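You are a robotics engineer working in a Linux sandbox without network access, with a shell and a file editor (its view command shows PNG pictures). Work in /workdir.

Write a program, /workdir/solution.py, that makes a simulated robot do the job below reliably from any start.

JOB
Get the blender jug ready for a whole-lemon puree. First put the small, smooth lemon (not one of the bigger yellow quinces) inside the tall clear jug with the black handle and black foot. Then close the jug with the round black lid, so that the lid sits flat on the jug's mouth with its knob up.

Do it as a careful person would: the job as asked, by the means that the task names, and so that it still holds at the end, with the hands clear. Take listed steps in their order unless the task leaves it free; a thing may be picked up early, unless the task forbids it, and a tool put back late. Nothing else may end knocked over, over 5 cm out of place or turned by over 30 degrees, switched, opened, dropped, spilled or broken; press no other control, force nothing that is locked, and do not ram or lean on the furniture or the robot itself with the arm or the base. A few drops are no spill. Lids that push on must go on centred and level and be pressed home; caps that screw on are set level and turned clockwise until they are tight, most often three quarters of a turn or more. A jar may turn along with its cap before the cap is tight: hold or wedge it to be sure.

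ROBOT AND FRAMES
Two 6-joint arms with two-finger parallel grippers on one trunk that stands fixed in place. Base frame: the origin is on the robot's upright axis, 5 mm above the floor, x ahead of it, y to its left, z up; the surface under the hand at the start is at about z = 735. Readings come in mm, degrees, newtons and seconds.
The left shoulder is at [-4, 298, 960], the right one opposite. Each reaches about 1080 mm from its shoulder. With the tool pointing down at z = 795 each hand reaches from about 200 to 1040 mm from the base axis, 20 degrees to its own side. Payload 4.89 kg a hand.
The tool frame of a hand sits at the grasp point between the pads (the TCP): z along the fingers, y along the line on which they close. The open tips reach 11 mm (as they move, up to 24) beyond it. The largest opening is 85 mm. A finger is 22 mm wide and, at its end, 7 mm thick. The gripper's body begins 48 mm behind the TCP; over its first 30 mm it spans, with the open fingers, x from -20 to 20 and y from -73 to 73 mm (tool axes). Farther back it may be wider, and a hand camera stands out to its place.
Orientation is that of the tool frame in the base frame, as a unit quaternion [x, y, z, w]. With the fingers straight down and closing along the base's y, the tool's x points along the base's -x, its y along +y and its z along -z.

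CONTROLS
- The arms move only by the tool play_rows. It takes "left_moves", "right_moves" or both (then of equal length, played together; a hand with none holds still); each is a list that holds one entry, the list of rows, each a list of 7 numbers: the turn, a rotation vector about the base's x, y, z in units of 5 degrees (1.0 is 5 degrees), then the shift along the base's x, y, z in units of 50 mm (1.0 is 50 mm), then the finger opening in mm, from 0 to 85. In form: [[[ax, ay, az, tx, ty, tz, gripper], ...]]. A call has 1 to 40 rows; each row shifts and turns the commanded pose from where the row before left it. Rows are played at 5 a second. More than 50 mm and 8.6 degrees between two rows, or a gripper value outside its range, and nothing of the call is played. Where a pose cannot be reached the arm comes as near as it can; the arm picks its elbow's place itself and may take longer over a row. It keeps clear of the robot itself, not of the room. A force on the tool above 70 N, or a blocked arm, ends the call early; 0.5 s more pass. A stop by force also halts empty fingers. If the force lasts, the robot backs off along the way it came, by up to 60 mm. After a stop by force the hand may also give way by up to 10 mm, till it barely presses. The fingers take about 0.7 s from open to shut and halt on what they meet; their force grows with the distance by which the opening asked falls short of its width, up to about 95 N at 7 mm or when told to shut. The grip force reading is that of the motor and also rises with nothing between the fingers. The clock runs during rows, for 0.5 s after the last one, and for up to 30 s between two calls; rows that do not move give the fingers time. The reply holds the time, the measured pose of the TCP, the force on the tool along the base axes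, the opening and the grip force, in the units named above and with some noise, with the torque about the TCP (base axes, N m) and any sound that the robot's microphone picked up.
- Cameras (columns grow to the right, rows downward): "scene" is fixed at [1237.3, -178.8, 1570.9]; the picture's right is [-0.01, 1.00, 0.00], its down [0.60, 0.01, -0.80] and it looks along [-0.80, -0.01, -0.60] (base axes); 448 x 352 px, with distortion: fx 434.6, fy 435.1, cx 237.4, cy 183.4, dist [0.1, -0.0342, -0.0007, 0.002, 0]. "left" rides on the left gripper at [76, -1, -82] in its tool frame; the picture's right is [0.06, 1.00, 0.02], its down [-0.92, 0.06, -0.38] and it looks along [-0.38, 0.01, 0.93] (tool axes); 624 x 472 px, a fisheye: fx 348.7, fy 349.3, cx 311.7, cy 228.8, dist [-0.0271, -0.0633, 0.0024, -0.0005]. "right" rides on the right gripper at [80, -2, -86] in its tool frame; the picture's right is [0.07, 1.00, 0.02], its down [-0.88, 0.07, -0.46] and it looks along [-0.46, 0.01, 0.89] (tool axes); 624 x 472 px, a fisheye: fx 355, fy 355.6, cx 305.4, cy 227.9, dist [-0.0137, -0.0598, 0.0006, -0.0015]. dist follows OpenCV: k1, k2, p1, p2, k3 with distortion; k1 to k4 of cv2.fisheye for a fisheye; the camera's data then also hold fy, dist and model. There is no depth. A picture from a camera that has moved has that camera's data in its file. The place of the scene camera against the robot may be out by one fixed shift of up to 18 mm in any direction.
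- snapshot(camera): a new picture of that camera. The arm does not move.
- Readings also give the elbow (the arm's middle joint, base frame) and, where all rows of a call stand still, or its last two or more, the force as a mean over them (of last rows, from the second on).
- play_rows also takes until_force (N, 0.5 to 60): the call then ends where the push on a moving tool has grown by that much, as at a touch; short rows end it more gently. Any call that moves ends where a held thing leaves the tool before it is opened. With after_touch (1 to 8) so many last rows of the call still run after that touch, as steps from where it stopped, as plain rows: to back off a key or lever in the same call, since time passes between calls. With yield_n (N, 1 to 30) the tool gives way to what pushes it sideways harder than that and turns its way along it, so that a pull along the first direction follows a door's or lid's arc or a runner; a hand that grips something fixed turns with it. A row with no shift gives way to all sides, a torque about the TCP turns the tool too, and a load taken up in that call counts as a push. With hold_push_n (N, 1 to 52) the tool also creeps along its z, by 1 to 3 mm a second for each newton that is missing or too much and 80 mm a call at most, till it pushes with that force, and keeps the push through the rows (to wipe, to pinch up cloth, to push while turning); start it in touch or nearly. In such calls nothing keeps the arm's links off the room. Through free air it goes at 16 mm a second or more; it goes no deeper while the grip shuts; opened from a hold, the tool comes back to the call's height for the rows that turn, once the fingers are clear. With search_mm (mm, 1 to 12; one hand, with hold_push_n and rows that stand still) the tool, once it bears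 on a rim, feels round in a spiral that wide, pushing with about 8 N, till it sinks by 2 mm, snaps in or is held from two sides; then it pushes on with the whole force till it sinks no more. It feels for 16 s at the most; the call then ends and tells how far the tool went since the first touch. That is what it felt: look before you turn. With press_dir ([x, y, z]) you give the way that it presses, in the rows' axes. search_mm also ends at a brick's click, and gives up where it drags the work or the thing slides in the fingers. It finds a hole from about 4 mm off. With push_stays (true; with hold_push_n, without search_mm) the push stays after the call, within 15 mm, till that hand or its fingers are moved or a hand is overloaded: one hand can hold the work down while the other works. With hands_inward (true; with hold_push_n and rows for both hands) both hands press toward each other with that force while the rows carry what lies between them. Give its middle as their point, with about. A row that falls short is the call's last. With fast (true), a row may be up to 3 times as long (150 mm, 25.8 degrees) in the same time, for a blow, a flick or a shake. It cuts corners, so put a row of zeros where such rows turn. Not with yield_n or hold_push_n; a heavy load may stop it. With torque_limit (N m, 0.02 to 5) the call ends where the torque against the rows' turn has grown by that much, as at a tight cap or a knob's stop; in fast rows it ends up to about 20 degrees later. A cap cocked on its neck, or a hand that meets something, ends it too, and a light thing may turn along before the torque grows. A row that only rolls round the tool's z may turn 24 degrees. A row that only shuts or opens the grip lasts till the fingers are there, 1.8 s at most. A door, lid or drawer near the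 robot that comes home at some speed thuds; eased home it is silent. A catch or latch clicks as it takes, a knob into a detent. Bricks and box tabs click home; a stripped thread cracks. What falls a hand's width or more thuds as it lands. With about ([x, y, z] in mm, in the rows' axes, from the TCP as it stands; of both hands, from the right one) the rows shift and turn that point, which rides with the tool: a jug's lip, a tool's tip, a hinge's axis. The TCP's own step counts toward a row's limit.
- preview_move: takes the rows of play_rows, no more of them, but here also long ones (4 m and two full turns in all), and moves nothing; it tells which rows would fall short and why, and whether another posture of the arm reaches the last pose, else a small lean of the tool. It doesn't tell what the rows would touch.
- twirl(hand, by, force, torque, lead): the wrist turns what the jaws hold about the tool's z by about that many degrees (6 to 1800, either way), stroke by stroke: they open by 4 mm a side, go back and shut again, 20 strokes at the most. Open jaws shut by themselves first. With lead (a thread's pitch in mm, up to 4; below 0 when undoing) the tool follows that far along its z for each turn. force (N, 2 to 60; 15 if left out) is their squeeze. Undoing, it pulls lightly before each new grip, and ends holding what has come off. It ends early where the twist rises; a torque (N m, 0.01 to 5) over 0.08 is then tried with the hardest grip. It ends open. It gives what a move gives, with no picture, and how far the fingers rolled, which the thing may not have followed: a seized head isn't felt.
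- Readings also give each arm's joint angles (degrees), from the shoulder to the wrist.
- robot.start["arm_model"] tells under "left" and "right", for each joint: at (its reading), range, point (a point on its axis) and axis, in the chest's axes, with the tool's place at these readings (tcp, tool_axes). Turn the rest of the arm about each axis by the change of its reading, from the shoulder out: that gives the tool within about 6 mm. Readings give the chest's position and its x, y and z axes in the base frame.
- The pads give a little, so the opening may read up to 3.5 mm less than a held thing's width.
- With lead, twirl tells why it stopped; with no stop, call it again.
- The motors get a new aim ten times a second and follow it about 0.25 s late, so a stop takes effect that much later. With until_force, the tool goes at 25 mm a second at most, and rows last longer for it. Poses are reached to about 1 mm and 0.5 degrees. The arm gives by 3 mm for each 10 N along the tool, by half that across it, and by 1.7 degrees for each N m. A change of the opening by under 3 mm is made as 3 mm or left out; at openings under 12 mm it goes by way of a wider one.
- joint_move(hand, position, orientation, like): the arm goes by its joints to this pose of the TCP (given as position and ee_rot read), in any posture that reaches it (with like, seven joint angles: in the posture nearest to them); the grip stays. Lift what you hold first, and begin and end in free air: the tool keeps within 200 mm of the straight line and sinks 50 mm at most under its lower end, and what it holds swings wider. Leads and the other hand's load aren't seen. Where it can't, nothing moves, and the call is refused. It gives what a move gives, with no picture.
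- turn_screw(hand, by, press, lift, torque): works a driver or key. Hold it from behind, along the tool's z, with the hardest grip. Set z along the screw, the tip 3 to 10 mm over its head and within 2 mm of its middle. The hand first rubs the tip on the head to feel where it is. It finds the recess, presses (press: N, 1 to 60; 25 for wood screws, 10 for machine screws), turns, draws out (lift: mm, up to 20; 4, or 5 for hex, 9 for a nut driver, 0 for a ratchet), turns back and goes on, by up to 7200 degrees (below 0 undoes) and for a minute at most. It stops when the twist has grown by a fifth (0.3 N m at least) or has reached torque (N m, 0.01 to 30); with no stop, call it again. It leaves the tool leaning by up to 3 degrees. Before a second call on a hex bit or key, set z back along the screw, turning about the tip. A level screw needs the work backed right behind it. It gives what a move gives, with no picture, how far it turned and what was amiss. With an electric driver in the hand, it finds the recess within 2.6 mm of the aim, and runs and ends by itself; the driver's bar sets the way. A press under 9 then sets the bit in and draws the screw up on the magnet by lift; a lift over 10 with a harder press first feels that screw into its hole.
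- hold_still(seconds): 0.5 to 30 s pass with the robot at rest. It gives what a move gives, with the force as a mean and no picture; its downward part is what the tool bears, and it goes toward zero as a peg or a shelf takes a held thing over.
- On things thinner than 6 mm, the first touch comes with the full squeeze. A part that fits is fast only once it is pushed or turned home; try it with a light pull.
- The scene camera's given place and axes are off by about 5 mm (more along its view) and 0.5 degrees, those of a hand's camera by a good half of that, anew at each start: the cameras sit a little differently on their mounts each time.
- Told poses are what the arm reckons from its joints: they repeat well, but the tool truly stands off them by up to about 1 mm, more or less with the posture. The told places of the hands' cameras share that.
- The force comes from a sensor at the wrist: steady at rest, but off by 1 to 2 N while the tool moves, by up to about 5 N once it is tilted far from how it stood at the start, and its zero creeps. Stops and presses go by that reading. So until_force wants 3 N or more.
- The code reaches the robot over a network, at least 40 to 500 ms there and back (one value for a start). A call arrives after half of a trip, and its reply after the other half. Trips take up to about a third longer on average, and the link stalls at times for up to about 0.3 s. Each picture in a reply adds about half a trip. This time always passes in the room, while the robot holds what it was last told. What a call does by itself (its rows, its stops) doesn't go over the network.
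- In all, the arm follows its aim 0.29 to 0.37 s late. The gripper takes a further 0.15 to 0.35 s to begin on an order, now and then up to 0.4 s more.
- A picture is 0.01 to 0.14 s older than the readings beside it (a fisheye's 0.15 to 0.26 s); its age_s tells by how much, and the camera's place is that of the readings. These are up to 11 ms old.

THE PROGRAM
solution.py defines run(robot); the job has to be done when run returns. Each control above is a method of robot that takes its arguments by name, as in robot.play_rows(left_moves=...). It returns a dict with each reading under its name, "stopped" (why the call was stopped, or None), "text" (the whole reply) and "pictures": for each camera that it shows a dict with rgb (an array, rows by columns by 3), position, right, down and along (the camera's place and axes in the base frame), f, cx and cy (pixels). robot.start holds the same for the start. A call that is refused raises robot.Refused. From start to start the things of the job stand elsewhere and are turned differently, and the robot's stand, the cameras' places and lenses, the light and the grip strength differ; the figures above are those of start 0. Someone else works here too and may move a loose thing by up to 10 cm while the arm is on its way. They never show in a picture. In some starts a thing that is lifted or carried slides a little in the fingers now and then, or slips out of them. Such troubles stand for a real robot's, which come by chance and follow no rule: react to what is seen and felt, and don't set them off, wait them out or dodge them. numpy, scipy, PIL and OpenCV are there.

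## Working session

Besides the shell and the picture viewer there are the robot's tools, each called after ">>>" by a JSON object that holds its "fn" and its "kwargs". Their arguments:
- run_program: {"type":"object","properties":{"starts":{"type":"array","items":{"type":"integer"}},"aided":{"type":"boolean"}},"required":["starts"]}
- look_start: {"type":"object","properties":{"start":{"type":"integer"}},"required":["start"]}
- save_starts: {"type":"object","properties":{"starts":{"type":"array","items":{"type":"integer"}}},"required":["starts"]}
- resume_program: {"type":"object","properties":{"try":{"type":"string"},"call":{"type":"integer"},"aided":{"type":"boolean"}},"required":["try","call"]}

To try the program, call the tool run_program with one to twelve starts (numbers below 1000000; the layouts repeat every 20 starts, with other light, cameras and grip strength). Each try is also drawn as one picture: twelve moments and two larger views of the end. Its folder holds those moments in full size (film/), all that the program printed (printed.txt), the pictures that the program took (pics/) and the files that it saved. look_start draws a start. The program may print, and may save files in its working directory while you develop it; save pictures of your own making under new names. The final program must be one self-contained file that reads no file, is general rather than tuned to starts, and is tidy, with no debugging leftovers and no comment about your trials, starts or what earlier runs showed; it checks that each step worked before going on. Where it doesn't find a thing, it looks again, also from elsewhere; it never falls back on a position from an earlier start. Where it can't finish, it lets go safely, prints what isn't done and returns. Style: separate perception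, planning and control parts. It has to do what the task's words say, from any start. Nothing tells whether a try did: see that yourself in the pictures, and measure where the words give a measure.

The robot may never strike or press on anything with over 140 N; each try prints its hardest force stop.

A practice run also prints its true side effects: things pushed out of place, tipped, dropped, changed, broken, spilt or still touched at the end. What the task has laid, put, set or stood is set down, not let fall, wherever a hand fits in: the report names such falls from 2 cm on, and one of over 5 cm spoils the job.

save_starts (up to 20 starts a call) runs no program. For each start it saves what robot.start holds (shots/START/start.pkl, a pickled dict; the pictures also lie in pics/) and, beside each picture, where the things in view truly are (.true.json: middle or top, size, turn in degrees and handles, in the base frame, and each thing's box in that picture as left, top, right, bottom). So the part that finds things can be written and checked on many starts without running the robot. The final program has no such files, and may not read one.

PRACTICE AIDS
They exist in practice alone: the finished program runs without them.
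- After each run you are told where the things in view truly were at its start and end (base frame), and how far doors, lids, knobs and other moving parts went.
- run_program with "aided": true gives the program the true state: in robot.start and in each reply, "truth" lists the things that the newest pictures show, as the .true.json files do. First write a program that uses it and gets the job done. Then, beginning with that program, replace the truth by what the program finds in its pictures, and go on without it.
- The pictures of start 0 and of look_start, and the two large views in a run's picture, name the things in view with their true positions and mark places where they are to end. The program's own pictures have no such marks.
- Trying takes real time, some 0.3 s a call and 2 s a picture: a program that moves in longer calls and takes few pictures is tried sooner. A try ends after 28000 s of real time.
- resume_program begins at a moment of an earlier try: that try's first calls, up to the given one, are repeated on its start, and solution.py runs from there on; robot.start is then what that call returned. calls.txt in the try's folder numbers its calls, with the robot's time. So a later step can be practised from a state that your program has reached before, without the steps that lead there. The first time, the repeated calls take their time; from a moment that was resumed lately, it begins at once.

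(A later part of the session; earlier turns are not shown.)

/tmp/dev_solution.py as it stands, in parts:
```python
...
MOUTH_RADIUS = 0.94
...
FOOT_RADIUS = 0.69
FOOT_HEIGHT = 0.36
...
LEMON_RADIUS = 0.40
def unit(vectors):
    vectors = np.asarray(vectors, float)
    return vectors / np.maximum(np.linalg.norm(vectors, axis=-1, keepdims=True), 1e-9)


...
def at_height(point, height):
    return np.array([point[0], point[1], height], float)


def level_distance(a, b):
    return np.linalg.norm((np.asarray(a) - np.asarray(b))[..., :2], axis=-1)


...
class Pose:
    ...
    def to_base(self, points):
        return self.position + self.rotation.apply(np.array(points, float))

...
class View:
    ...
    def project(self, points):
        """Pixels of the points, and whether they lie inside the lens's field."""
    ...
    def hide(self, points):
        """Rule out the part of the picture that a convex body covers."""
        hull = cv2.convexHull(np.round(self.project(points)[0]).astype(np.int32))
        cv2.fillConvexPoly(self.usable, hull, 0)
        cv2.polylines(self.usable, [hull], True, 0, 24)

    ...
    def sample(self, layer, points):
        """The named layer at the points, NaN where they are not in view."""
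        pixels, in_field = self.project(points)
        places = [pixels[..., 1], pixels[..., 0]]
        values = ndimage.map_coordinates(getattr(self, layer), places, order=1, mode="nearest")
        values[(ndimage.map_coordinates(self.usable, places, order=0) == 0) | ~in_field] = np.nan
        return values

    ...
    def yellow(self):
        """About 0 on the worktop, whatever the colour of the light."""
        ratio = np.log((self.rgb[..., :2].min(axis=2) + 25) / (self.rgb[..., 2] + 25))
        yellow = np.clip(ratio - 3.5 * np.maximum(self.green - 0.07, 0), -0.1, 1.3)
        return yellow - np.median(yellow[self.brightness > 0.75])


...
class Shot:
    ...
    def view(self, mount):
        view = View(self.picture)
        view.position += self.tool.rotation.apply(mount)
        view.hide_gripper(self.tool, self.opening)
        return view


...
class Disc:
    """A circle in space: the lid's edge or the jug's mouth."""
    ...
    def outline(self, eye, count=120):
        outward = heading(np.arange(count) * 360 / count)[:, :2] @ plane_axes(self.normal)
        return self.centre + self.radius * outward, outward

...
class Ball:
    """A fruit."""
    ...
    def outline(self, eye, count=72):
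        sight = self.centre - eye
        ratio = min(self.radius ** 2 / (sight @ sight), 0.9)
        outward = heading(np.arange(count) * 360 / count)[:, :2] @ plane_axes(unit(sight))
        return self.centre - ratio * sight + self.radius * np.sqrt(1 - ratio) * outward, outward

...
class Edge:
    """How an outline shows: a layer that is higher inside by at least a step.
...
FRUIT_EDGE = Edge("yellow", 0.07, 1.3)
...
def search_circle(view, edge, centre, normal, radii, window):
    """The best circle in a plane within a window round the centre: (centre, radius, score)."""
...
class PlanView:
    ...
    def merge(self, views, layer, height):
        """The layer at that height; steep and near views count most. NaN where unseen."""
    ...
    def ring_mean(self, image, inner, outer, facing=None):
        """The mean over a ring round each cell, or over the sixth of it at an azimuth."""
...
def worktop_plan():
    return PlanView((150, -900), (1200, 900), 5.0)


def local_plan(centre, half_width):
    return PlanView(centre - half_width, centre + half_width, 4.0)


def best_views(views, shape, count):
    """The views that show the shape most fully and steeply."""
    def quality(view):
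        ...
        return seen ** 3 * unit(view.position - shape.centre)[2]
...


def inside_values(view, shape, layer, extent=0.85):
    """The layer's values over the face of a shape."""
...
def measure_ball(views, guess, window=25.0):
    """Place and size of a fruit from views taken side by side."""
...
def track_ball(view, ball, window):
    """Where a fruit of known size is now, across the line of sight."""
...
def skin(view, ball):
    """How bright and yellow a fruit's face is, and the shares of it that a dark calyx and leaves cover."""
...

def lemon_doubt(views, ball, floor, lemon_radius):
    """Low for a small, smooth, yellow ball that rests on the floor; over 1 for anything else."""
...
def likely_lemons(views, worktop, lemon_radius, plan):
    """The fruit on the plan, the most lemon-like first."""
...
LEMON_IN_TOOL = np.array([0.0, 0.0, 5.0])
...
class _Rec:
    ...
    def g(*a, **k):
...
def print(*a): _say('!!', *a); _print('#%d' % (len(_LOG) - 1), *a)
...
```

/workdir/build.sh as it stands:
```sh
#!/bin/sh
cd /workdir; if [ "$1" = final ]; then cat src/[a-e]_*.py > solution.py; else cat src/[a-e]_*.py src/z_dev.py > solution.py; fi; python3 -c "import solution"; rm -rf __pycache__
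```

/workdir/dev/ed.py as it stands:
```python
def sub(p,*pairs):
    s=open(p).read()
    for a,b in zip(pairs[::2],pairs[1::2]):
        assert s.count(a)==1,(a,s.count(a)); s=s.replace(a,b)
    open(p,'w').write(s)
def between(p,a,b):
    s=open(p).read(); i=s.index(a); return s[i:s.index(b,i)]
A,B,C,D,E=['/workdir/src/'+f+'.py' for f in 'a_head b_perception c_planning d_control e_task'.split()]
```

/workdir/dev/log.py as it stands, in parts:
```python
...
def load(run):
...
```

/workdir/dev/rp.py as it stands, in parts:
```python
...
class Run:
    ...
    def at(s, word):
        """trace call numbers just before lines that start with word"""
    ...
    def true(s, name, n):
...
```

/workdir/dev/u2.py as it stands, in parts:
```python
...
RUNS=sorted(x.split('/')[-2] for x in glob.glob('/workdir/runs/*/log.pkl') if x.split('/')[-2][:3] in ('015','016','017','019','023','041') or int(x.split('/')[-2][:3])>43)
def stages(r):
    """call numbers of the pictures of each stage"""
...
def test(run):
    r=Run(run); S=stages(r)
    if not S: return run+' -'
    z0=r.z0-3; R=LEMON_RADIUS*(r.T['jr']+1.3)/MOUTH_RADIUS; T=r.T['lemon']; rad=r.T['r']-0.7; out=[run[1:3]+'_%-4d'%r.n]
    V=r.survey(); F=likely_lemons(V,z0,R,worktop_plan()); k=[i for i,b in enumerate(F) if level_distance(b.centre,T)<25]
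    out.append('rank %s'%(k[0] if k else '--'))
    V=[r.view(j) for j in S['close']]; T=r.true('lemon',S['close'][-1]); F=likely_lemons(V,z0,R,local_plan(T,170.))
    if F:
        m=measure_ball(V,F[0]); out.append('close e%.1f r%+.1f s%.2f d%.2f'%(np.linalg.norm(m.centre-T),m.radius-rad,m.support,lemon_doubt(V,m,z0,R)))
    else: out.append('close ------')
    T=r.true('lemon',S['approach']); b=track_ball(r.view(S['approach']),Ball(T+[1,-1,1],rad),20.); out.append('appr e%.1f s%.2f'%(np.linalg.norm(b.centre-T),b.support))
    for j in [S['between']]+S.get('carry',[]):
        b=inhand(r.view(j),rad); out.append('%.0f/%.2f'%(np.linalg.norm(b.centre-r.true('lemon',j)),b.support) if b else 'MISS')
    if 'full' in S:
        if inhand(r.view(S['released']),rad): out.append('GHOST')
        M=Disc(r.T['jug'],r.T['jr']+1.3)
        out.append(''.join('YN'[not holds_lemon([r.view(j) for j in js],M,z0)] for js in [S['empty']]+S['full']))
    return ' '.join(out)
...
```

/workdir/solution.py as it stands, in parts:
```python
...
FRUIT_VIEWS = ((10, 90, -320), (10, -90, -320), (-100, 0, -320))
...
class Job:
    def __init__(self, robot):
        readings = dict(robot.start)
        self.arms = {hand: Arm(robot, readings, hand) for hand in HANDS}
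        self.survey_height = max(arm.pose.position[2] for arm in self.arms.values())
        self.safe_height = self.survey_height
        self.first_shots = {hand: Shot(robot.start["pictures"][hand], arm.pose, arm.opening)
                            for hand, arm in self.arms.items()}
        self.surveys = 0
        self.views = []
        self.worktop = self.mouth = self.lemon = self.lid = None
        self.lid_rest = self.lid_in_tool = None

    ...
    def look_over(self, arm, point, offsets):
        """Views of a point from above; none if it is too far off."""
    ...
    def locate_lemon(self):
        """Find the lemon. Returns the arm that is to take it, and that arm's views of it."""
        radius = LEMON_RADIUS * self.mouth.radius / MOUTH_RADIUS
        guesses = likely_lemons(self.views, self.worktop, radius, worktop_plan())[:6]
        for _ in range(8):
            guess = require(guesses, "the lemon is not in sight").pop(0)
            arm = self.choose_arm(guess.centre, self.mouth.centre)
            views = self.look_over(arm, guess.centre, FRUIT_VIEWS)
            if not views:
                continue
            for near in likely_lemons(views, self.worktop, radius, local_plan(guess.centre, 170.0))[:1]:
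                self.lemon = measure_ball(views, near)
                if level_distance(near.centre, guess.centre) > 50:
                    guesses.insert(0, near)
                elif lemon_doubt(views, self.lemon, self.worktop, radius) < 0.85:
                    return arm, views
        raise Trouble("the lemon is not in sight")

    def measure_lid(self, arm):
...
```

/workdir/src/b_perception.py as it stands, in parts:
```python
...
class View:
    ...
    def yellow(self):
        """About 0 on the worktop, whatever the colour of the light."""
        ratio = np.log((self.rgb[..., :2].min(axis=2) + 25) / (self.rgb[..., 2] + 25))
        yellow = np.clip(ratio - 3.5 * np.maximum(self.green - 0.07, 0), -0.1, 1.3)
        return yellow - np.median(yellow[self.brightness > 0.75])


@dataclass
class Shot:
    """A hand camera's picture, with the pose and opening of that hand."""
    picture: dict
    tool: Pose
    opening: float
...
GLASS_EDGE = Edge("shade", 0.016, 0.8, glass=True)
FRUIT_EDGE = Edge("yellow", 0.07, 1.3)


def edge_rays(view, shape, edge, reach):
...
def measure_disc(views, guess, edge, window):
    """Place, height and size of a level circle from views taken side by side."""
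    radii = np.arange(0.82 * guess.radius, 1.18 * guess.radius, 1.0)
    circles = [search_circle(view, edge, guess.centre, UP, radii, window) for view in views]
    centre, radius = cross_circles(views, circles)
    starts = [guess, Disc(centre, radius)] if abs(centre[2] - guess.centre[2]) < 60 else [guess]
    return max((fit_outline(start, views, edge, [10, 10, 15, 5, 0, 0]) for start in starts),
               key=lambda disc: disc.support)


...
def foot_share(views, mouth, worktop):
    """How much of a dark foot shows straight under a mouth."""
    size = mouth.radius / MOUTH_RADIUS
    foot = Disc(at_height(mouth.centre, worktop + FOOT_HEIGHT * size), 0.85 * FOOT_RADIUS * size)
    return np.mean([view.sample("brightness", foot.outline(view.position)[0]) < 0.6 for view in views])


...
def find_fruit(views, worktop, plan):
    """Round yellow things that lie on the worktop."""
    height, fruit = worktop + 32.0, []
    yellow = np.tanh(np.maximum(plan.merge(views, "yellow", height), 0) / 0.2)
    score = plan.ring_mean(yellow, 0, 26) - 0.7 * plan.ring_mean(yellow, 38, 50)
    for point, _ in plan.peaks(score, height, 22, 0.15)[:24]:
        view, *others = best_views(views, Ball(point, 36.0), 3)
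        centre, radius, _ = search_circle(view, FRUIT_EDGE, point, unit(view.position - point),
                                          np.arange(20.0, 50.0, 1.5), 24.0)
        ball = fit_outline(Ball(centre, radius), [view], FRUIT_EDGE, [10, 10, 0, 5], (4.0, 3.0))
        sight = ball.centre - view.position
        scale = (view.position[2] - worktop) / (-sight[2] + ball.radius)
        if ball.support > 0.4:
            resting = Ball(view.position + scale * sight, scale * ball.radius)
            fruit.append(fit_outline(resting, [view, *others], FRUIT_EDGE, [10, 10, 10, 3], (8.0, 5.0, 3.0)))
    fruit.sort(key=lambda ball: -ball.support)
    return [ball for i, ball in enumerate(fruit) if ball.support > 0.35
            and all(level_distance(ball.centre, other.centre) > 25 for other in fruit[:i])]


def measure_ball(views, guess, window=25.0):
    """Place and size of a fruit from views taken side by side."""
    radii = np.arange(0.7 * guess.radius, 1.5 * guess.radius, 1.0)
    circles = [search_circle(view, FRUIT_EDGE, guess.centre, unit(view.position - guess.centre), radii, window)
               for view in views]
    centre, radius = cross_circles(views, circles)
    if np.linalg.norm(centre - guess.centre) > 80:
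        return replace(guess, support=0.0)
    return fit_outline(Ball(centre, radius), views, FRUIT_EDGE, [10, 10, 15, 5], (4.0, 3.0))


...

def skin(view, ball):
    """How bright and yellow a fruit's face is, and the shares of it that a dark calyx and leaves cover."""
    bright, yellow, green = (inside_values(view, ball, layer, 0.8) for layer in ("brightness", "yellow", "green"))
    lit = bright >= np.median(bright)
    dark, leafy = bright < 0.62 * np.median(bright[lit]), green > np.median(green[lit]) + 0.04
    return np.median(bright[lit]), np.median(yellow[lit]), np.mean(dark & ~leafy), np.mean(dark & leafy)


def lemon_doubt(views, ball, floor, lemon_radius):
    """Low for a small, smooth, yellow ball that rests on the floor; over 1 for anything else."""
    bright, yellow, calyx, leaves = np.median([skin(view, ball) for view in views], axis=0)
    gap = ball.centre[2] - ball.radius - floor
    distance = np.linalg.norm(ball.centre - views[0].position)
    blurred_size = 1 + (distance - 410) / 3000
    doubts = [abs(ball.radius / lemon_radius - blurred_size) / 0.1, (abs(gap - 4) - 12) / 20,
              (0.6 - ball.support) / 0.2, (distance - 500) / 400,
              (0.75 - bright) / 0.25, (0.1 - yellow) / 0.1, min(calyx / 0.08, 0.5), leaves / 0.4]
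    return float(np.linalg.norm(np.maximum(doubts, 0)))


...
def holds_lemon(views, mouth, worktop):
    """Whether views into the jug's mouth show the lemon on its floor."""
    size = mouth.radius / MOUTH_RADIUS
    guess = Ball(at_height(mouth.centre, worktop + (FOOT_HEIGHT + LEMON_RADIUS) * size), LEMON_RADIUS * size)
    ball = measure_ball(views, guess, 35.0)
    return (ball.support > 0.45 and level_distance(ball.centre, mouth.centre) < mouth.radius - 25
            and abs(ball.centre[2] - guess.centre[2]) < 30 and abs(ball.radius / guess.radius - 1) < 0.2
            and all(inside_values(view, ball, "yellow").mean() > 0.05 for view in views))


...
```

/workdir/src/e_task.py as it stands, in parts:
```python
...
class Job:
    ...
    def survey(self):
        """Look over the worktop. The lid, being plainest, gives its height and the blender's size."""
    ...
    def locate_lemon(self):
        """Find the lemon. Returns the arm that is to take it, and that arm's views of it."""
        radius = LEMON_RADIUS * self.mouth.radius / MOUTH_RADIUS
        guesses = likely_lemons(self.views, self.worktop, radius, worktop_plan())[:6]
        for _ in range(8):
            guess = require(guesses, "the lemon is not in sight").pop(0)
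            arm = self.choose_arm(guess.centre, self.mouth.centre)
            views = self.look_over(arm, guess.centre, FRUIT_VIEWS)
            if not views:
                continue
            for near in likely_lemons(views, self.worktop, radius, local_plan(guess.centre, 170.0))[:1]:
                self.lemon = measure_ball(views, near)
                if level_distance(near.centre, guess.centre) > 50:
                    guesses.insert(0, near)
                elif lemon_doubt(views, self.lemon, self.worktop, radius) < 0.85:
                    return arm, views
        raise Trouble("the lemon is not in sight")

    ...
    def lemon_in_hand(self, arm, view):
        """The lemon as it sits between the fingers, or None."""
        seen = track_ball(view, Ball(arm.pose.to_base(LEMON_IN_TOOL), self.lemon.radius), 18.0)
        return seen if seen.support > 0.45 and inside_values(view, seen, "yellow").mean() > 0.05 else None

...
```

View /tmp/u.png

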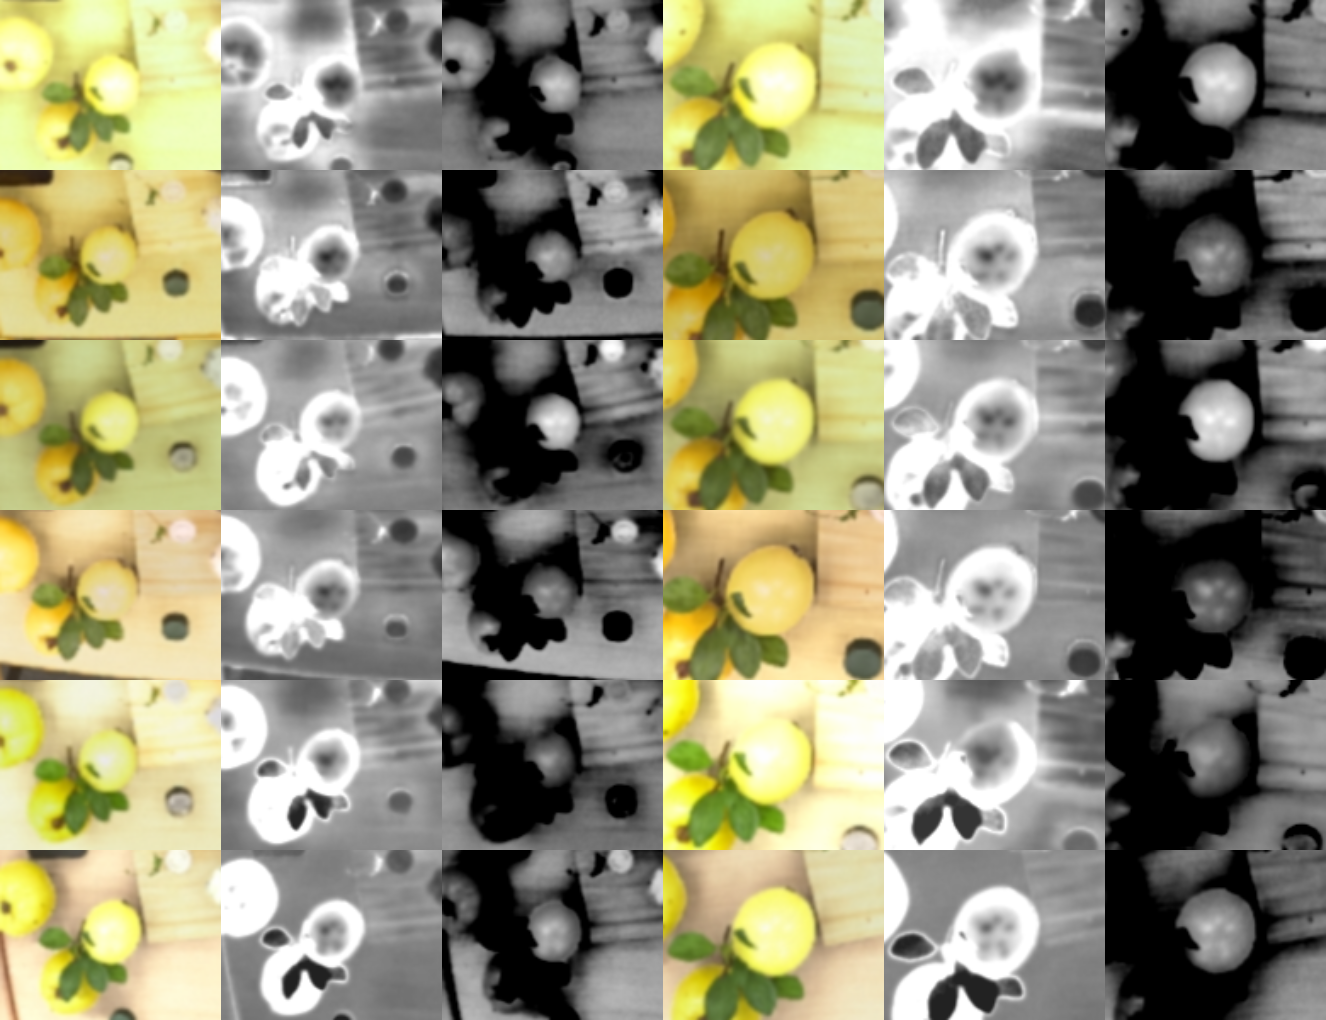

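```bash
cd /workdir/dev && cat > u4.py <<'EOF'
from u2 import *
rows=[]
for run in '041_start213 041_start1021 041_start1053 041_start1001 015_start28 017_start26'.split():
    r=Run(run); S=stages(r); T=r.T['lemon']; t=[]
    for v in (best_views(r.survey(),Ball(T,36.),1)[0], r.view(S['close'][0])):
        c=v.project(T)[0]; c=(float(c[0]),float(c[1])); m=v.rgb[...,:2].min(axis=2); top=v.brightness>.75
        L=np.log(m+25); L-=np.median(L[top]); ch=(m-v.rgb[...,2])/np.median(m[top])
        for im in (1.5*(ch-np.median(ch[top])), v.yellow+0.8*L, v.yellow+1.6*L):
            t.append(cv2.resize(cv2.getRectSubPix(np.clip(110+im*450,0,255).astype(np.uint8),(130,100),c),None,fx=1.5,fy=1.5))
    rows.append(np.hstack(t))
cv2.imwrite('/tmp/u.png',np.vstack(rows))
EOF
python3 u4.py
```

```text
(no output)
```

View /tmp/u.png

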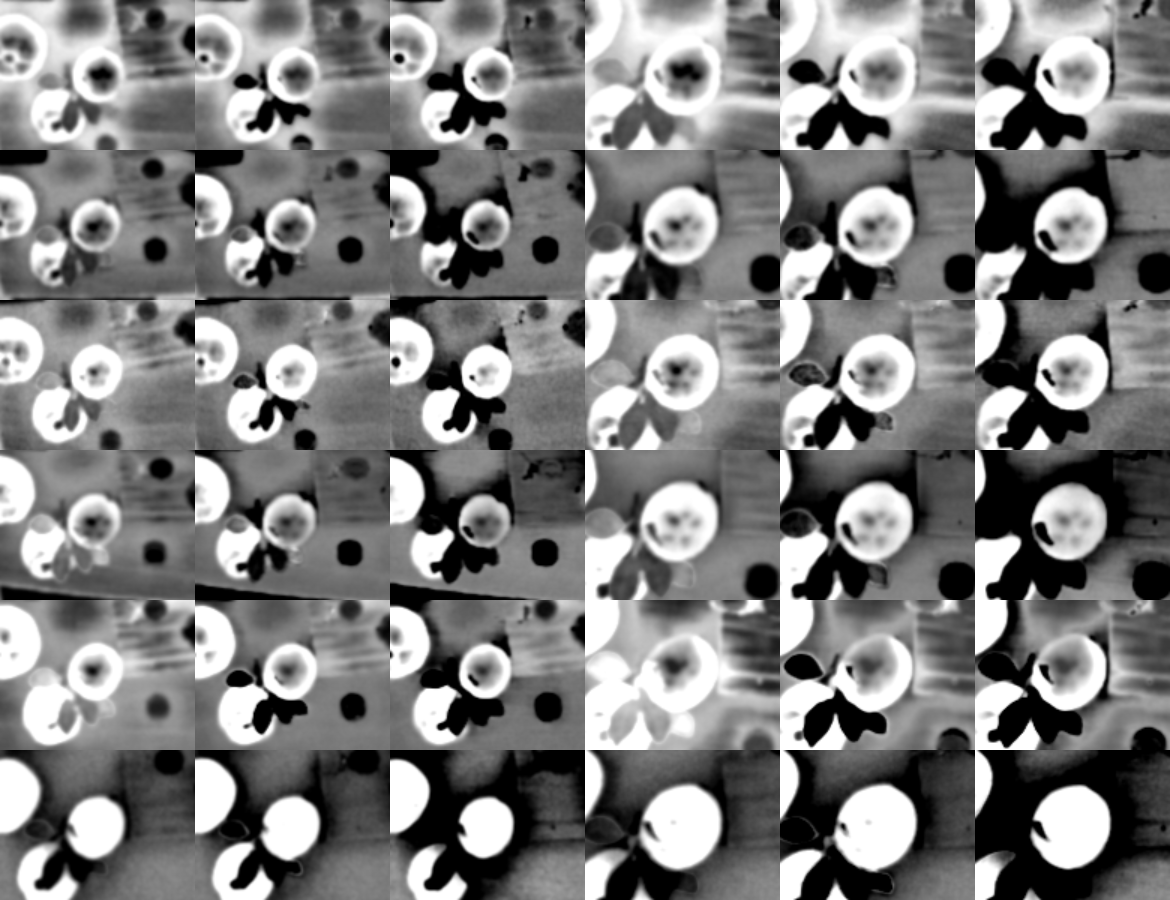

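```bash
cd /workdir/dev && python3 - <<'EOF'
from ed import *
sub(B,'''        return yellow - np.median(yellow[self.brightness > 0.75])
''','''        return yellow - np.median(yellow[self.brightness > 0.75])

    @cached_property
    def peel(self):
        """Yellow and light together: glare does not hide a fruit, and shadows do not pass for one."""
        peel = self.yellow + np.log(self.rgb[..., :2].min(axis=2) + 25)
        return peel - np.median(peel[self.brightness > 0.75])
''',
'''    yellow = np.tanh(np.maximum(plan.merge(views, "yellow", height), 0) / 0.2)
    score = plan.ring_mean(yellow, 0, 26) - 0.7 * plan.ring_mean(yellow, 38, 50)
''','''    peel = np.tanh(np.maximum(plan.merge(views, "peel", height), -0.1) / 0.2)
    score = plan.ring_mean(peel, 12, 26) - 0.7 * plan.ring_mean(peel, 38, 50)
''',
'''        centre, radius, _ = search_circle(view, FRUIT_EDGE, point''','''        centre, radius, _ = search_circle(view, PEEL_EDGE, point''',
'''[view], FRUIT_EDGE, [10, 10, 0, 5]''','''[view], PEEL_EDGE, [10, 10, 0, 5]''',
'''[view, *others], FRUIT_EDGE''','''[view, *others], PEEL_EDGE''',
'''FRUIT_EDGE = Edge("yellow", 0.07, 1.3)
''','''FRUIT_EDGE = Edge("yellow", 0.07, 1.3)
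PEEL_EDGE = Edge("peel", 0.07, 1.3)
''')
EOF
cat > u5.py <<'EOF'
from u2 import *
def things(r): return [t for _,_,x in r.L[:30] for t in x.get('truth') or [] if isinstance(t,dict) and 'centre' in t]
def nameof(d,p):
    t=min(d,key=lambda t:np.linalg.norm(np.array(t['centre'])-p)); return t['name'] if np.linalg.norm(np.array(t['centre'])-p)<(25 if t['name']=='lemon' else 45) else '?'
def feats(V,b,z0,R):
    sk=np.median([skin(v,b) for v in V],axis=0); pe=np.median([np.percentile(inside_values(v,b,'peel',0.9),75) for v in V])
    return dict(dist=np.linalg.norm(b.centre-V[0].position),r=b.radius/R,gap=b.centre[2]-b.radius-z0,sup=b.support,bright=sk[0],yellow=sk[1],calyx=sk[2],leaves=sk[3],peel=pe,doubt=lemon_doubt(V,b,z0,R))
def test(run):
    r=Run(run); S=stages(r); d=things(r); rows=[]
    z0=r.z0-3; R=LEMON_RADIUS*(r.T['jr']+1.3)/MOUTH_RADIUS; V=r.survey()
    for i,b in enumerate(likely_lemons(V,z0,R,worktop_plan())): rows.append(dict(run=run,kind='survey',rank=i,name=nameof(d,b.centre),**feats(best_views(V,b,1),b,z0,R)))
    sets=[(S['close'],r.true('lemon',S['close'][-1]))] if S else []
    G=[np.array(l.split()[1:4],float) for l in r.trace if l.startswith('GUESS')]
    sets+=[([j for j in r.snaps if j<=n][-3:],g) for n,g in zip(r.at('GUESS'),G)]
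    for js,T in sets:
        V=[r.view(j) for j in js]
        for i,b in enumerate(likely_lemons(V,z0,R,local_plan(T,170.))):
            if level_distance(b.centre,T)>50: continue
            for kind in KINDS:
                if kind!='close': globals()['FRUIT_EDGE']=Edge(kind,0.07,1.3); measure_ball.__globals__['FRUIT_EDGE']=Edge(kind,0.07,1.3)
                m=measure_ball(V,b); rows.append(dict(run=run,kind=kind,rank=i,name=nameof(d,m.centre),err=m.centre-T,dr=m.radius-r.T['r'],**feats(V,m,z0,R)))
    return rows
KINDS=sys.argv[1:] or ['close']
if __name__=='__main__':
    runs=RUNS+sorted(x.split('/')[-1] for x in glob.glob('/workdir/runs/014_*'))
    with Pool() as p: rows=sum(p.map(test,runs,1),[])
    pickle.dump(rows,open('/tmp/u5.pkl','wb'))
    print('survey rank>0:',[(x['run'][-6:],x['rank']) for x in rows if x['kind']=='survey' and x['name']=='lemon' and x['rank']],'missing',[r for r in runs if not any(x['run']==r and x['kind']=='survey' and x['name']=='lemon' for x in rows)])
    for kind in ['survey']+KINDS:
        for nm,f in (('lemon',lambda n:n=='lemon'),('quince',lambda n:'quince' in n),('other',lambda n:n!='lemon' and 'quince' not in n)):
            X=[x for x in rows if x['kind']==kind and f(x['name'])]
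            if X: print(kind,nm,len(X),' '.join('%s %s'%(k,'/'.join(('%.0f' if k=='gap' else '%.2f')%q for q in np.percentile([x[k] for x in X],[0,50,100]))) for k in 'r gap sup bright yellow peel calyx doubt'.split()))
        X=[x for x in rows if x['kind']==kind and x['name']=='lemon' and 'err' in x and not x['run'].startswith('014')]
        if X: print('   err',np.mean([x['err'] for x in X],0),np.std([x['err'] for x in X],0),'dr %.2f %.2f'%(np.mean([x['dr'] for x in X]),np.std([x['dr'] for x in X])),'ranks',[x['rank'] for x in X if x['rank']],len(X),len(RUNS))
EOF
time OMP_NUM_THREADS=1 python3 u5.py yellow peel
```

```text
survey rank>0: [('tart81', 1), ('art213', 1)] missing []
survey lemon 51 r 0.99/1.04/1.11 gap -6/4/10 sup 0.68/0.86/0.98 bright 0.94/1.01/1.21 yellow -0.02/0.46/0.78 peel 0.20/0.68/1.18 calyx 0.00/0.01/0.04 doubt 0.17/0.46/1.36
survey quince 115 r 0.65/1.20/1.38 gap -11/1/23 sup 0.38/0.76/1.00 bright 0.83/1.00/1.14 yellow 0.16/0.76/1.11 peel 0.40/0.83/1.27 calyx 0.00/0.03/0.30 doubt 0.65/1.66/4.34
survey other 259 r 0.43/0.94/1.64 gap -25/1/41 sup 0.35/0.47/1.00 bright 0.68/1.00/1.25 yellow -0.27/0.27/1.15 peel -0.05/0.33/1.29 calyx 0.00/0.00/0.15 doubt 0.82/2.77/8.42
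yellow lemon 50 r 0.98/1.00/1.10 gap -0/3/11 sup 0.43/0.80/0.85 bright 0.95/1.00/1.19 yellow 0.07/0.50/0.74 peel 0.28/0.70/1.14 calyx 0.00/0.01/0.04 doubt 0.07/0.23/1.31
yellow quince 29 r 1.12/1.16/1.33 gap -6/0/7 sup 0.81/0.96/1.00 bright 0.88/1.00/1.18 yellow 0.37/0.72/1.11 peel 0.59/0.86/1.21 calyx 0.03/0.05/0.11 doubt 1.28/1.69/3.26
yellow other 1 r 0.84/0.84/0.84 gap -66/-66/-66 sup 0.20/0.20/0.20 bright 0.95/0.95/0.95 yellow 0.24/0.24/0.24 peel 0.26/0.26/0.26 calyx 0.05/0.05/0.05 doubt 3.97/3.97/3.97
   err [-1.6 -0.4 -0.3] [1.5 1.6 2.1] dr -0.37 0.77 ranks [] 39 39
peel lemon 50 r 0.99/1.01/1.05 gap 1/3/9 sup 0.73/0.83/0.92 bright 0.95/1.00/1.19 yellow 0.06/0.50/0.75 peel 0.28/0.70/1.15 calyx 0.00/0.01/0.04 doubt 0.03/0.21/0.62
peel quince 29 r 1.14/1.17/1.33 gap -7/-1/5 sup 0.82/0.95/1.00 bright 0.88/1.00/1.18 yellow 0.37/0.72/1.11 peel 0.59/0.86/1.20 calyx 0.03/0.05/0.11 doubt 1.45/1.79/3.29
peel other 1 r 0.75/0.75/0.75 gap -9/-9/-9 sup 0.41/0.41/0.41 bright 0.97/0.97/0.97 yellow 0.21/0.21/0.21 peel 0.29/0.29/0.29 calyx 0.00/0.00/0.00 doubt 2.67/2.67/2.67
   err [-1.8 -0.7  0.1] [1.4 1.5 1.8] dr -0.23 0.42 ranks [] 39 39
real	1m39.920s
user	3m13.460s
sys	0m0.570s
```

```bash
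cd /workdir/dev && python3 - <<'EOF'
from ed import *
s=open(B).read().replace('FRUIT_EDGE = Edge("yellow", 0.07, 1.3)\n','').replace('PEEL_EDGE','FRUIT_EDGE'); open(B,'w').write(s)
EOF
cat > u6.py <<'EOF'
from u2 import *
def st(v,b): return [np.mean(inside_values(v,b,'yellow')),np.percentile(inside_values(v,b,'yellow',0.9),75),np.percentile(inside_values(v,b,'peel',0.9),75)]
def test(run):
    r=Run(run); S=stages(r); rows=[]; z0=r.z0-3; rad=r.T['r']-0.3
    for lay in ('yellow','peel'):
        track_ball.__globals__['FRUIT_EDGE']=Edge(lay,0.07,1.3)
        for kind,j in [('appr',S['approach']),('between',S['between'])]+[('carry',j) for j in S.get('carry',[])]+([('released',S['released'])] if 'full' in S else []):
            v=r.view(j); T=r.true('lemon',j); b=track_ball(v,Ball(T+[1,-1,1] if kind=='appr' else v.tool.to_base(LEMON_IN_TOOL),rad),18.); e=b.centre-T; s=unit(T-v.position)
            rows.append((lay,kind,run,np.linalg.norm(e-(e@s)*s),b.support,*st(v,b)))
        if 'full' in S:
            M=Disc(r.T['jug'],r.T['jr']+1.3); size=M.radius/MOUTH_RADIUS
            for kind,js in [('empty',S['empty'])]+[('full',js) for js in S['full']]:
                V=[r.view(j) for j in js]; g=Ball(at_height(M.centre,z0+(FOOT_HEIGHT+LEMON_RADIUS)*size),LEMON_RADIUS*size); b=measure_ball(V,g,35.)
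                rows.append((lay,kind,run,b.centre[2]-g.centre[2],b.support,*np.min([st(v,b) for v in V],axis=0),b.radius/g.radius))
            if lay=='peel':
              for kind,js in [('empty',S['empty']),('carry',S['carry'])]+[('full',js) for js in S['full']]:
                V=[r.view(j) for j in js]
                if kind=='carry':
                    for v,j in zip(V,js): v.hide(Ball(r.true('lemon',j),rad).outline(v.position)[0])
                foot=Disc(at_height(M.centre,z0+FOOT_HEIGHT*size),0.85*FOOT_RADIUS*size); x=np.concatenate([v.sample('brightness',foot.outline(v.position)[0]) for v in V]); seen=~np.isnan(x)
                rows.append(('foot',kind,run,seen.mean(),np.mean(x<0.6),np.mean(x[seen]<0.6),np.mean(x[seen]<0.7),np.median(x[seen])))
    return rows
if __name__=='__main__':
    with Pool() as p: rows=sum(p.map(test,RUNS,1),[])
    pickle.dump(rows,open('/tmp/u6.pkl','wb'))
    for key in sorted({x[1::-1] for x in rows}):
        X=np.array([x[3:] for x in rows if x[1::-1]==key]); print(*key,' | '.join('%.2f %.2f %.2f'%tuple(np.percentile(c,[0,50,100])) for c in X.T))
EOF
time OMP_NUM_THREADS=1 python3 u6.py
```

```text
appr peel 0.26 1.12 3.83 | 0.82 0.96 1.00 | 0.23 0.58 0.90 | 0.38 0.74 1.05 | 0.29 0.69 1.15
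appr yellow 0.28 0.76 3.82 | 0.69 0.86 0.96 | 0.22 0.57 0.90 | 0.38 0.73 1.05 | 0.29 0.67 1.15
between peel 0.23 1.05 2.13 | 0.75 0.92 1.00 | 0.29 0.54 0.83 | 0.34 0.64 0.96 | -0.00 0.45 0.91
between yellow 0.04 0.72 1.98 | 0.77 0.92 1.00 | 0.28 0.54 0.82 | 0.34 0.64 0.96 | 0.00 0.45 0.91
carry foot 0.50 1.00 1.00 | 0.36 1.00 1.00 | 0.36 1.00 1.00 | 0.80 1.00 1.00 | 0.32 0.38 0.62
carry peel 0.08 1.09 17.40 | 0.46 0.90 1.00 | 0.30 0.59 0.95 | 0.42 0.71 1.07 | 0.18 0.64 1.09
carry yellow 0.16 1.21 2.46 | 0.81 0.97 1.00 | 0.33 0.59 0.95 | 0.42 0.71 1.07 | 0.16 0.64 1.09
empty foot 1.00 1.00 1.00 | 0.75 1.00 1.00 | 0.75 1.00 1.00 | 0.75 1.00 1.00 | 0.32 0.39 0.50
empty peel -33.27 -29.06 -25.01 | 0.78 0.94 1.00 | -0.46 -0.23 -0.11 | -0.44 -0.19 -0.07 | -0.46 -0.23 0.04 | 0.96 0.98 0.99
empty yellow -62.14 0.00 40.41 | 0.00 0.05 0.35 | -0.39 -0.19 -0.03 | -0.29 -0.14 0.06 | -0.71 -0.38 -0.08 | 0.75 1.00 1.72
full foot 1.00 1.00 1.00 | 0.42 0.71 0.87 | 0.42 0.71 0.87 | 0.53 0.72 0.88 | 0.33 0.40 0.62
full peel -3.31 4.44 18.74 | 0.69 0.88 1.00 | 0.32 0.59 0.99 | 0.41 0.69 1.06 | 0.32 0.68 1.20 | 0.91 1.03 1.07
full yellow -0.97 4.87 19.38 | 0.62 0.86 1.00 | 0.31 0.59 0.99 | 0.41 0.70 1.06 | 0.32 0.69 1.20 | 0.91 1.01 1.08
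released peel 30.29 50.12 63.53 | 0.16 0.31 0.50 | -0.16 -0.01 0.16 | -0.04 0.01 0.13 | -0.22 -0.06 0.15
released yellow 27.42 48.98 80.16 | 0.02 0.19 0.51 | -0.17 -0.01 0.21 | -0.04 0.01 0.17 | -0.22 -0.06 0.18
real	0m43.568s
user	1m24.814s
sys	0m0.638s
```

```bash
cd /workdir/dev && python3 - <<'EOF'
from ed import *
sub(B,'FRUIT_EDGE = Edge("peel", 0.07, 1.3)\n','''PEEL_EDGE = Edge("peel", 0.07, 1.3)        # a fruit among shadows and leaves
YELLOW_EDGE = Edge("yellow", 0.07, 1.3)    # the lemon against the fingers or the jug's floor
''',
'search_circle(view, FRUIT_EDGE, point','search_circle(view, PEEL_EDGE, point',
'[view], FRUIT_EDGE, [10, 10, 0, 5]','[view], PEEL_EDGE, [10, 10, 0, 5]',
'[view, *others], FRUIT_EDGE','[view, *others], PEEL_EDGE',
'def measure_ball(views, guess, window=25.0):','def measure_ball(views, guess, edge, window):',
'search_circle(view, FRUIT_EDGE, guess.centre','search_circle(view, edge, guess.centre',
'views, FRUIT_EDGE, [10, 10, 15, 5]','views, edge, [10, 10, 15, 5]',
'measure_ball(views, guess, 35.0)','measure_ball(views, guess, YELLOW_EDGE, 35.0)',
'''[0]) < 0.6 for view in views])''','''[0]) < 0.68 for view in views])''',
between(B,'def skin(view, ball):','def lemon_doubt'),
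'''def skin(view, ball):
    """How bright and peel-like a fruit's face is, and the shares of it that a dark calyx and leaves cover."""
    bright, green = (inside_values(view, ball, layer, 0.8) for layer in ("brightness", "green"))
    peel = np.percentile(inside_values(view, ball, "peel", 0.9), 75)
    lit = bright >= np.median(bright)
    dark, leafy = bright < 0.62 * np.median(bright[lit]), green > np.median(green[lit]) + 0.04
    return np.median(bright[lit]), peel, np.mean(dark & ~leafy), np.mean(dark & leafy)


''',
'bright, yellow, calyx, leaves = np.median','bright, peel, calyx, leaves = np.median',
'(0.1 - yellow) / 0.1','(0.2 - peel) / 0.15',
'''"yellow").mean() > 0.05 for view in views))''','''"yellow").mean() > 0.1 for view in views))''')
s=open(B).read().replace('FRUIT_EDGE','YELLOW_EDGE'); open(B,'w').write(s)
sub(E,'measure_ball(views, near)','measure_ball(views, near, PEEL_EDGE, 25.0)',
'seen.support > 0.45 and inside_values(view, seen, "yellow").mean() > 0.05','seen.support > 0.55 and inside_values(view, seen, "yellow").mean() > 0.1')
sub('/workdir/dev/u2.py','measure_ball(V,F[0])','measure_ball(V,F[0],PEEL_EDGE,25.)')
sub('/workdir/dev/u5.py','measure_ball(V,b)','measure_ball(V,b,PEEL_EDGE,25.)')
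EOF
OMP_NUM_THREADS=1 python3 u5.py; python3 - <<'EOF'
import pickle
R=pickle.load(open('/tmp/u5.pkl','rb'))
for x in sorted([x for x in R if x['name']!='lemon'],key=lambda x:x['doubt'])[:8]: print({k:(round(float(v),2) if not isinstance(v,str) else v) for k,v in x.items() if k!='err'})
EOF
```

```text
survey rank>0: [('tart81', 1)] missing []
survey lemon 51 r 0.99/1.04/1.11 gap -6/4/10 sup 0.68/0.86/0.98 bright 0.94/1.01/1.21 yellow 0.20/0.68/1.18 peel 0.20/0.68/1.18 calyx 0.00/0.01/0.04 doubt 0.17/0.46/0.94
survey quince 115 r 0.65/1.20/1.38 gap -11/1/23 sup 0.38/0.76/1.00 bright 0.83/1.00/1.14 yellow 0.40/0.83/1.27 peel 0.40/0.83/1.27 calyx 0.00/0.03/0.30 doubt 0.65/1.66/4.34
survey other 259 r 0.43/0.94/1.64 gap -25/1/41 sup 0.35/0.47/1.00 bright 0.68/1.00/1.25 yellow -0.05/0.33/1.29 peel -0.05/0.33/1.29 calyx 0.00/0.00/0.15 doubt 0.82/2.69/8.42
close lemon 50 r 0.99/1.01/1.05 gap 1/3/9 sup 0.73/0.83/0.92 bright 0.95/1.00/1.19 yellow 0.28/0.70/1.15 peel 0.28/0.70/1.15 calyx 0.00/0.01/0.04 doubt 0.03/0.21/0.51
close quince 29 r 1.14/1.17/1.33 gap -7/-1/5 sup 0.82/0.95/1.00 bright 0.88/1.00/1.18 yellow 0.59/0.86/1.20 peel 0.59/0.86/1.20 calyx 0.03/0.05/0.11 doubt 1.45/1.79/3.29
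close other 1 r 0.75/0.75/0.75 gap -9/-9/-9 sup 0.41/0.41/0.41 bright 0.97/0.97/0.97 yellow 0.29/0.29/0.29 peel 0.29/0.29/0.29 calyx 0.00/0.00/0.00 doubt 2.67/2.67/2.67
   err [-1.8 -0.7  0.1] [1.4 1.5 1.8] dr -0.23 0.42 ranks [] 39 39
{'run': '019_start81', 'kind': 'survey', 'rank': 0.0, 'name': 'quince', 'dist': 658.3, 'r': 1.13, 'gap': -0.18, 'sup': 0.92, 'bright': 1.0, 'yellow': 0.91, 'calyx': 0.0, 'leaves': 0.0, 'peel': 0.91, 'doubt': 0.65}
{'run': '041_start1005', 'kind': 'survey', 'rank': 1.0, 'name': 'leafy quince', 'dist': 697.75, 'r': 1.13, 'gap': -1.71, 'sup': 0.6, 'bright': 1.0, 'yellow': 0.4, 'calyx': 0.3, 'leaves': 0.06, 'peel': 0.4, 'doubt': 0.79}
{'run': '041_start1056', 'kind': 'survey', 'rank': 1.0, 'name': '?', 'dist': 726.66, 'r': 1.15, 'gap': 15.92, 'sup': 0.65, 'bright': 0.87, 'yellow': 0.48, 'calyx': 0.03, 'leaves': 0.0, 'peel': 0.48, 'doubt': 0.82}
{'run': '017_start31', 'kind': 'survey', 'rank': 1.0, 'name': '?', 'dist': 802.04, 'r': 1.13, 'gap': 8.21, 'sup': 0.79, 'bright': 0.96, 'yellow': 0.8, 'calyx': 0.03, 'leaves': 0.0, 'peel': 0.8, 'doubt': 0.84}
{'run': '014_start31', 'kind': 'survey', 'rank': 1.0, 'name': 'quince', 'dist': 802.52, 'r': 1.13, 'gap': 7.56, 'sup': 0.79, 'bright': 0.96, 'yellow': 0.81, 'calyx': 0.03, 'leaves': 0.0, 'peel': 0.81, 'doubt': 0.86}
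{'run': '014_start32', 'kind': 'survey', 'rank': 1.0, 'name': 'quince', 'dist': 777.39, 'r': 1.15, 'gap': 0.4, 'sup': 0.84, 'bright': 1.02, 'yellow': 0.7, 'calyx': 0.03, 'leaves': 0.0, 'peel': 0.7, 'doubt': 0.86}
{'run': '015_start34', 'kind': 'survey', 'rank': 1.0, 'name': '?', 'dist': 784.29, 'r': 1.08, 'gap': 0.45, 'sup': 0.83, 'bright': 0.96, 'yellow': 0.85, 'calyx': 0.01, 'leaves': 0.0, 'peel': 0.85, 'doubt': 0.87}
{'run': '014_start34', 'kind': 'survey', 'rank': 1.0, 'name': '?', 'dist': 784.29, 'r': 1.08, 'gap': 0.45, 'sup': 0.83, 'bright': 0.96, 'yellow': 0.85, 'calyx': 0.01, 'leaves': 0.0, 'peel': 0.85, 'doubt': 0.87}
```

```bash
cd /workdir/dev && python3 - <<'EOF'
from ed import *
sub(E,'''        guesses = likely_lemons(self.views, self.worktop, radius, worktop_plan())[:6]
        for _ in range(8):
''','''        guesses = likely_lemons(self.views, self.worktop, radius, worktop_plan())
        guesses.sort(key=lambda ball: sum(level_distance(ball.centre, place) < 40 for place in self.not_lemons))
        for _ in range(7):
''','''            views = self.look_over(arm, guess.centre, FRUIT_VIEWS)
            if not views:
                continue
            for near in likely_lemons(views, self.worktop, radius, local_plan(guess.centre, 170.0))[:1]:
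''','''            views = self.look_over(arm, guess.centre, FRUIT_VIEWS)
            fruit = likely_lemons(views, self.worktop, radius, local_plan(guess.centre, 170.0)) if views else []
            for near in fruit[:1]:
''','''                    return arm, views
        raise''','''                    return arm, views
            self.not_lemons.append(guess.centre)
        raise''','''        self.views = []
        self.worktop =''','''        self.views = []
        self.not_lemons = []
        self.worktop =''')
EOF
cd .. && ./build.sh
```

```text
(no output)
```

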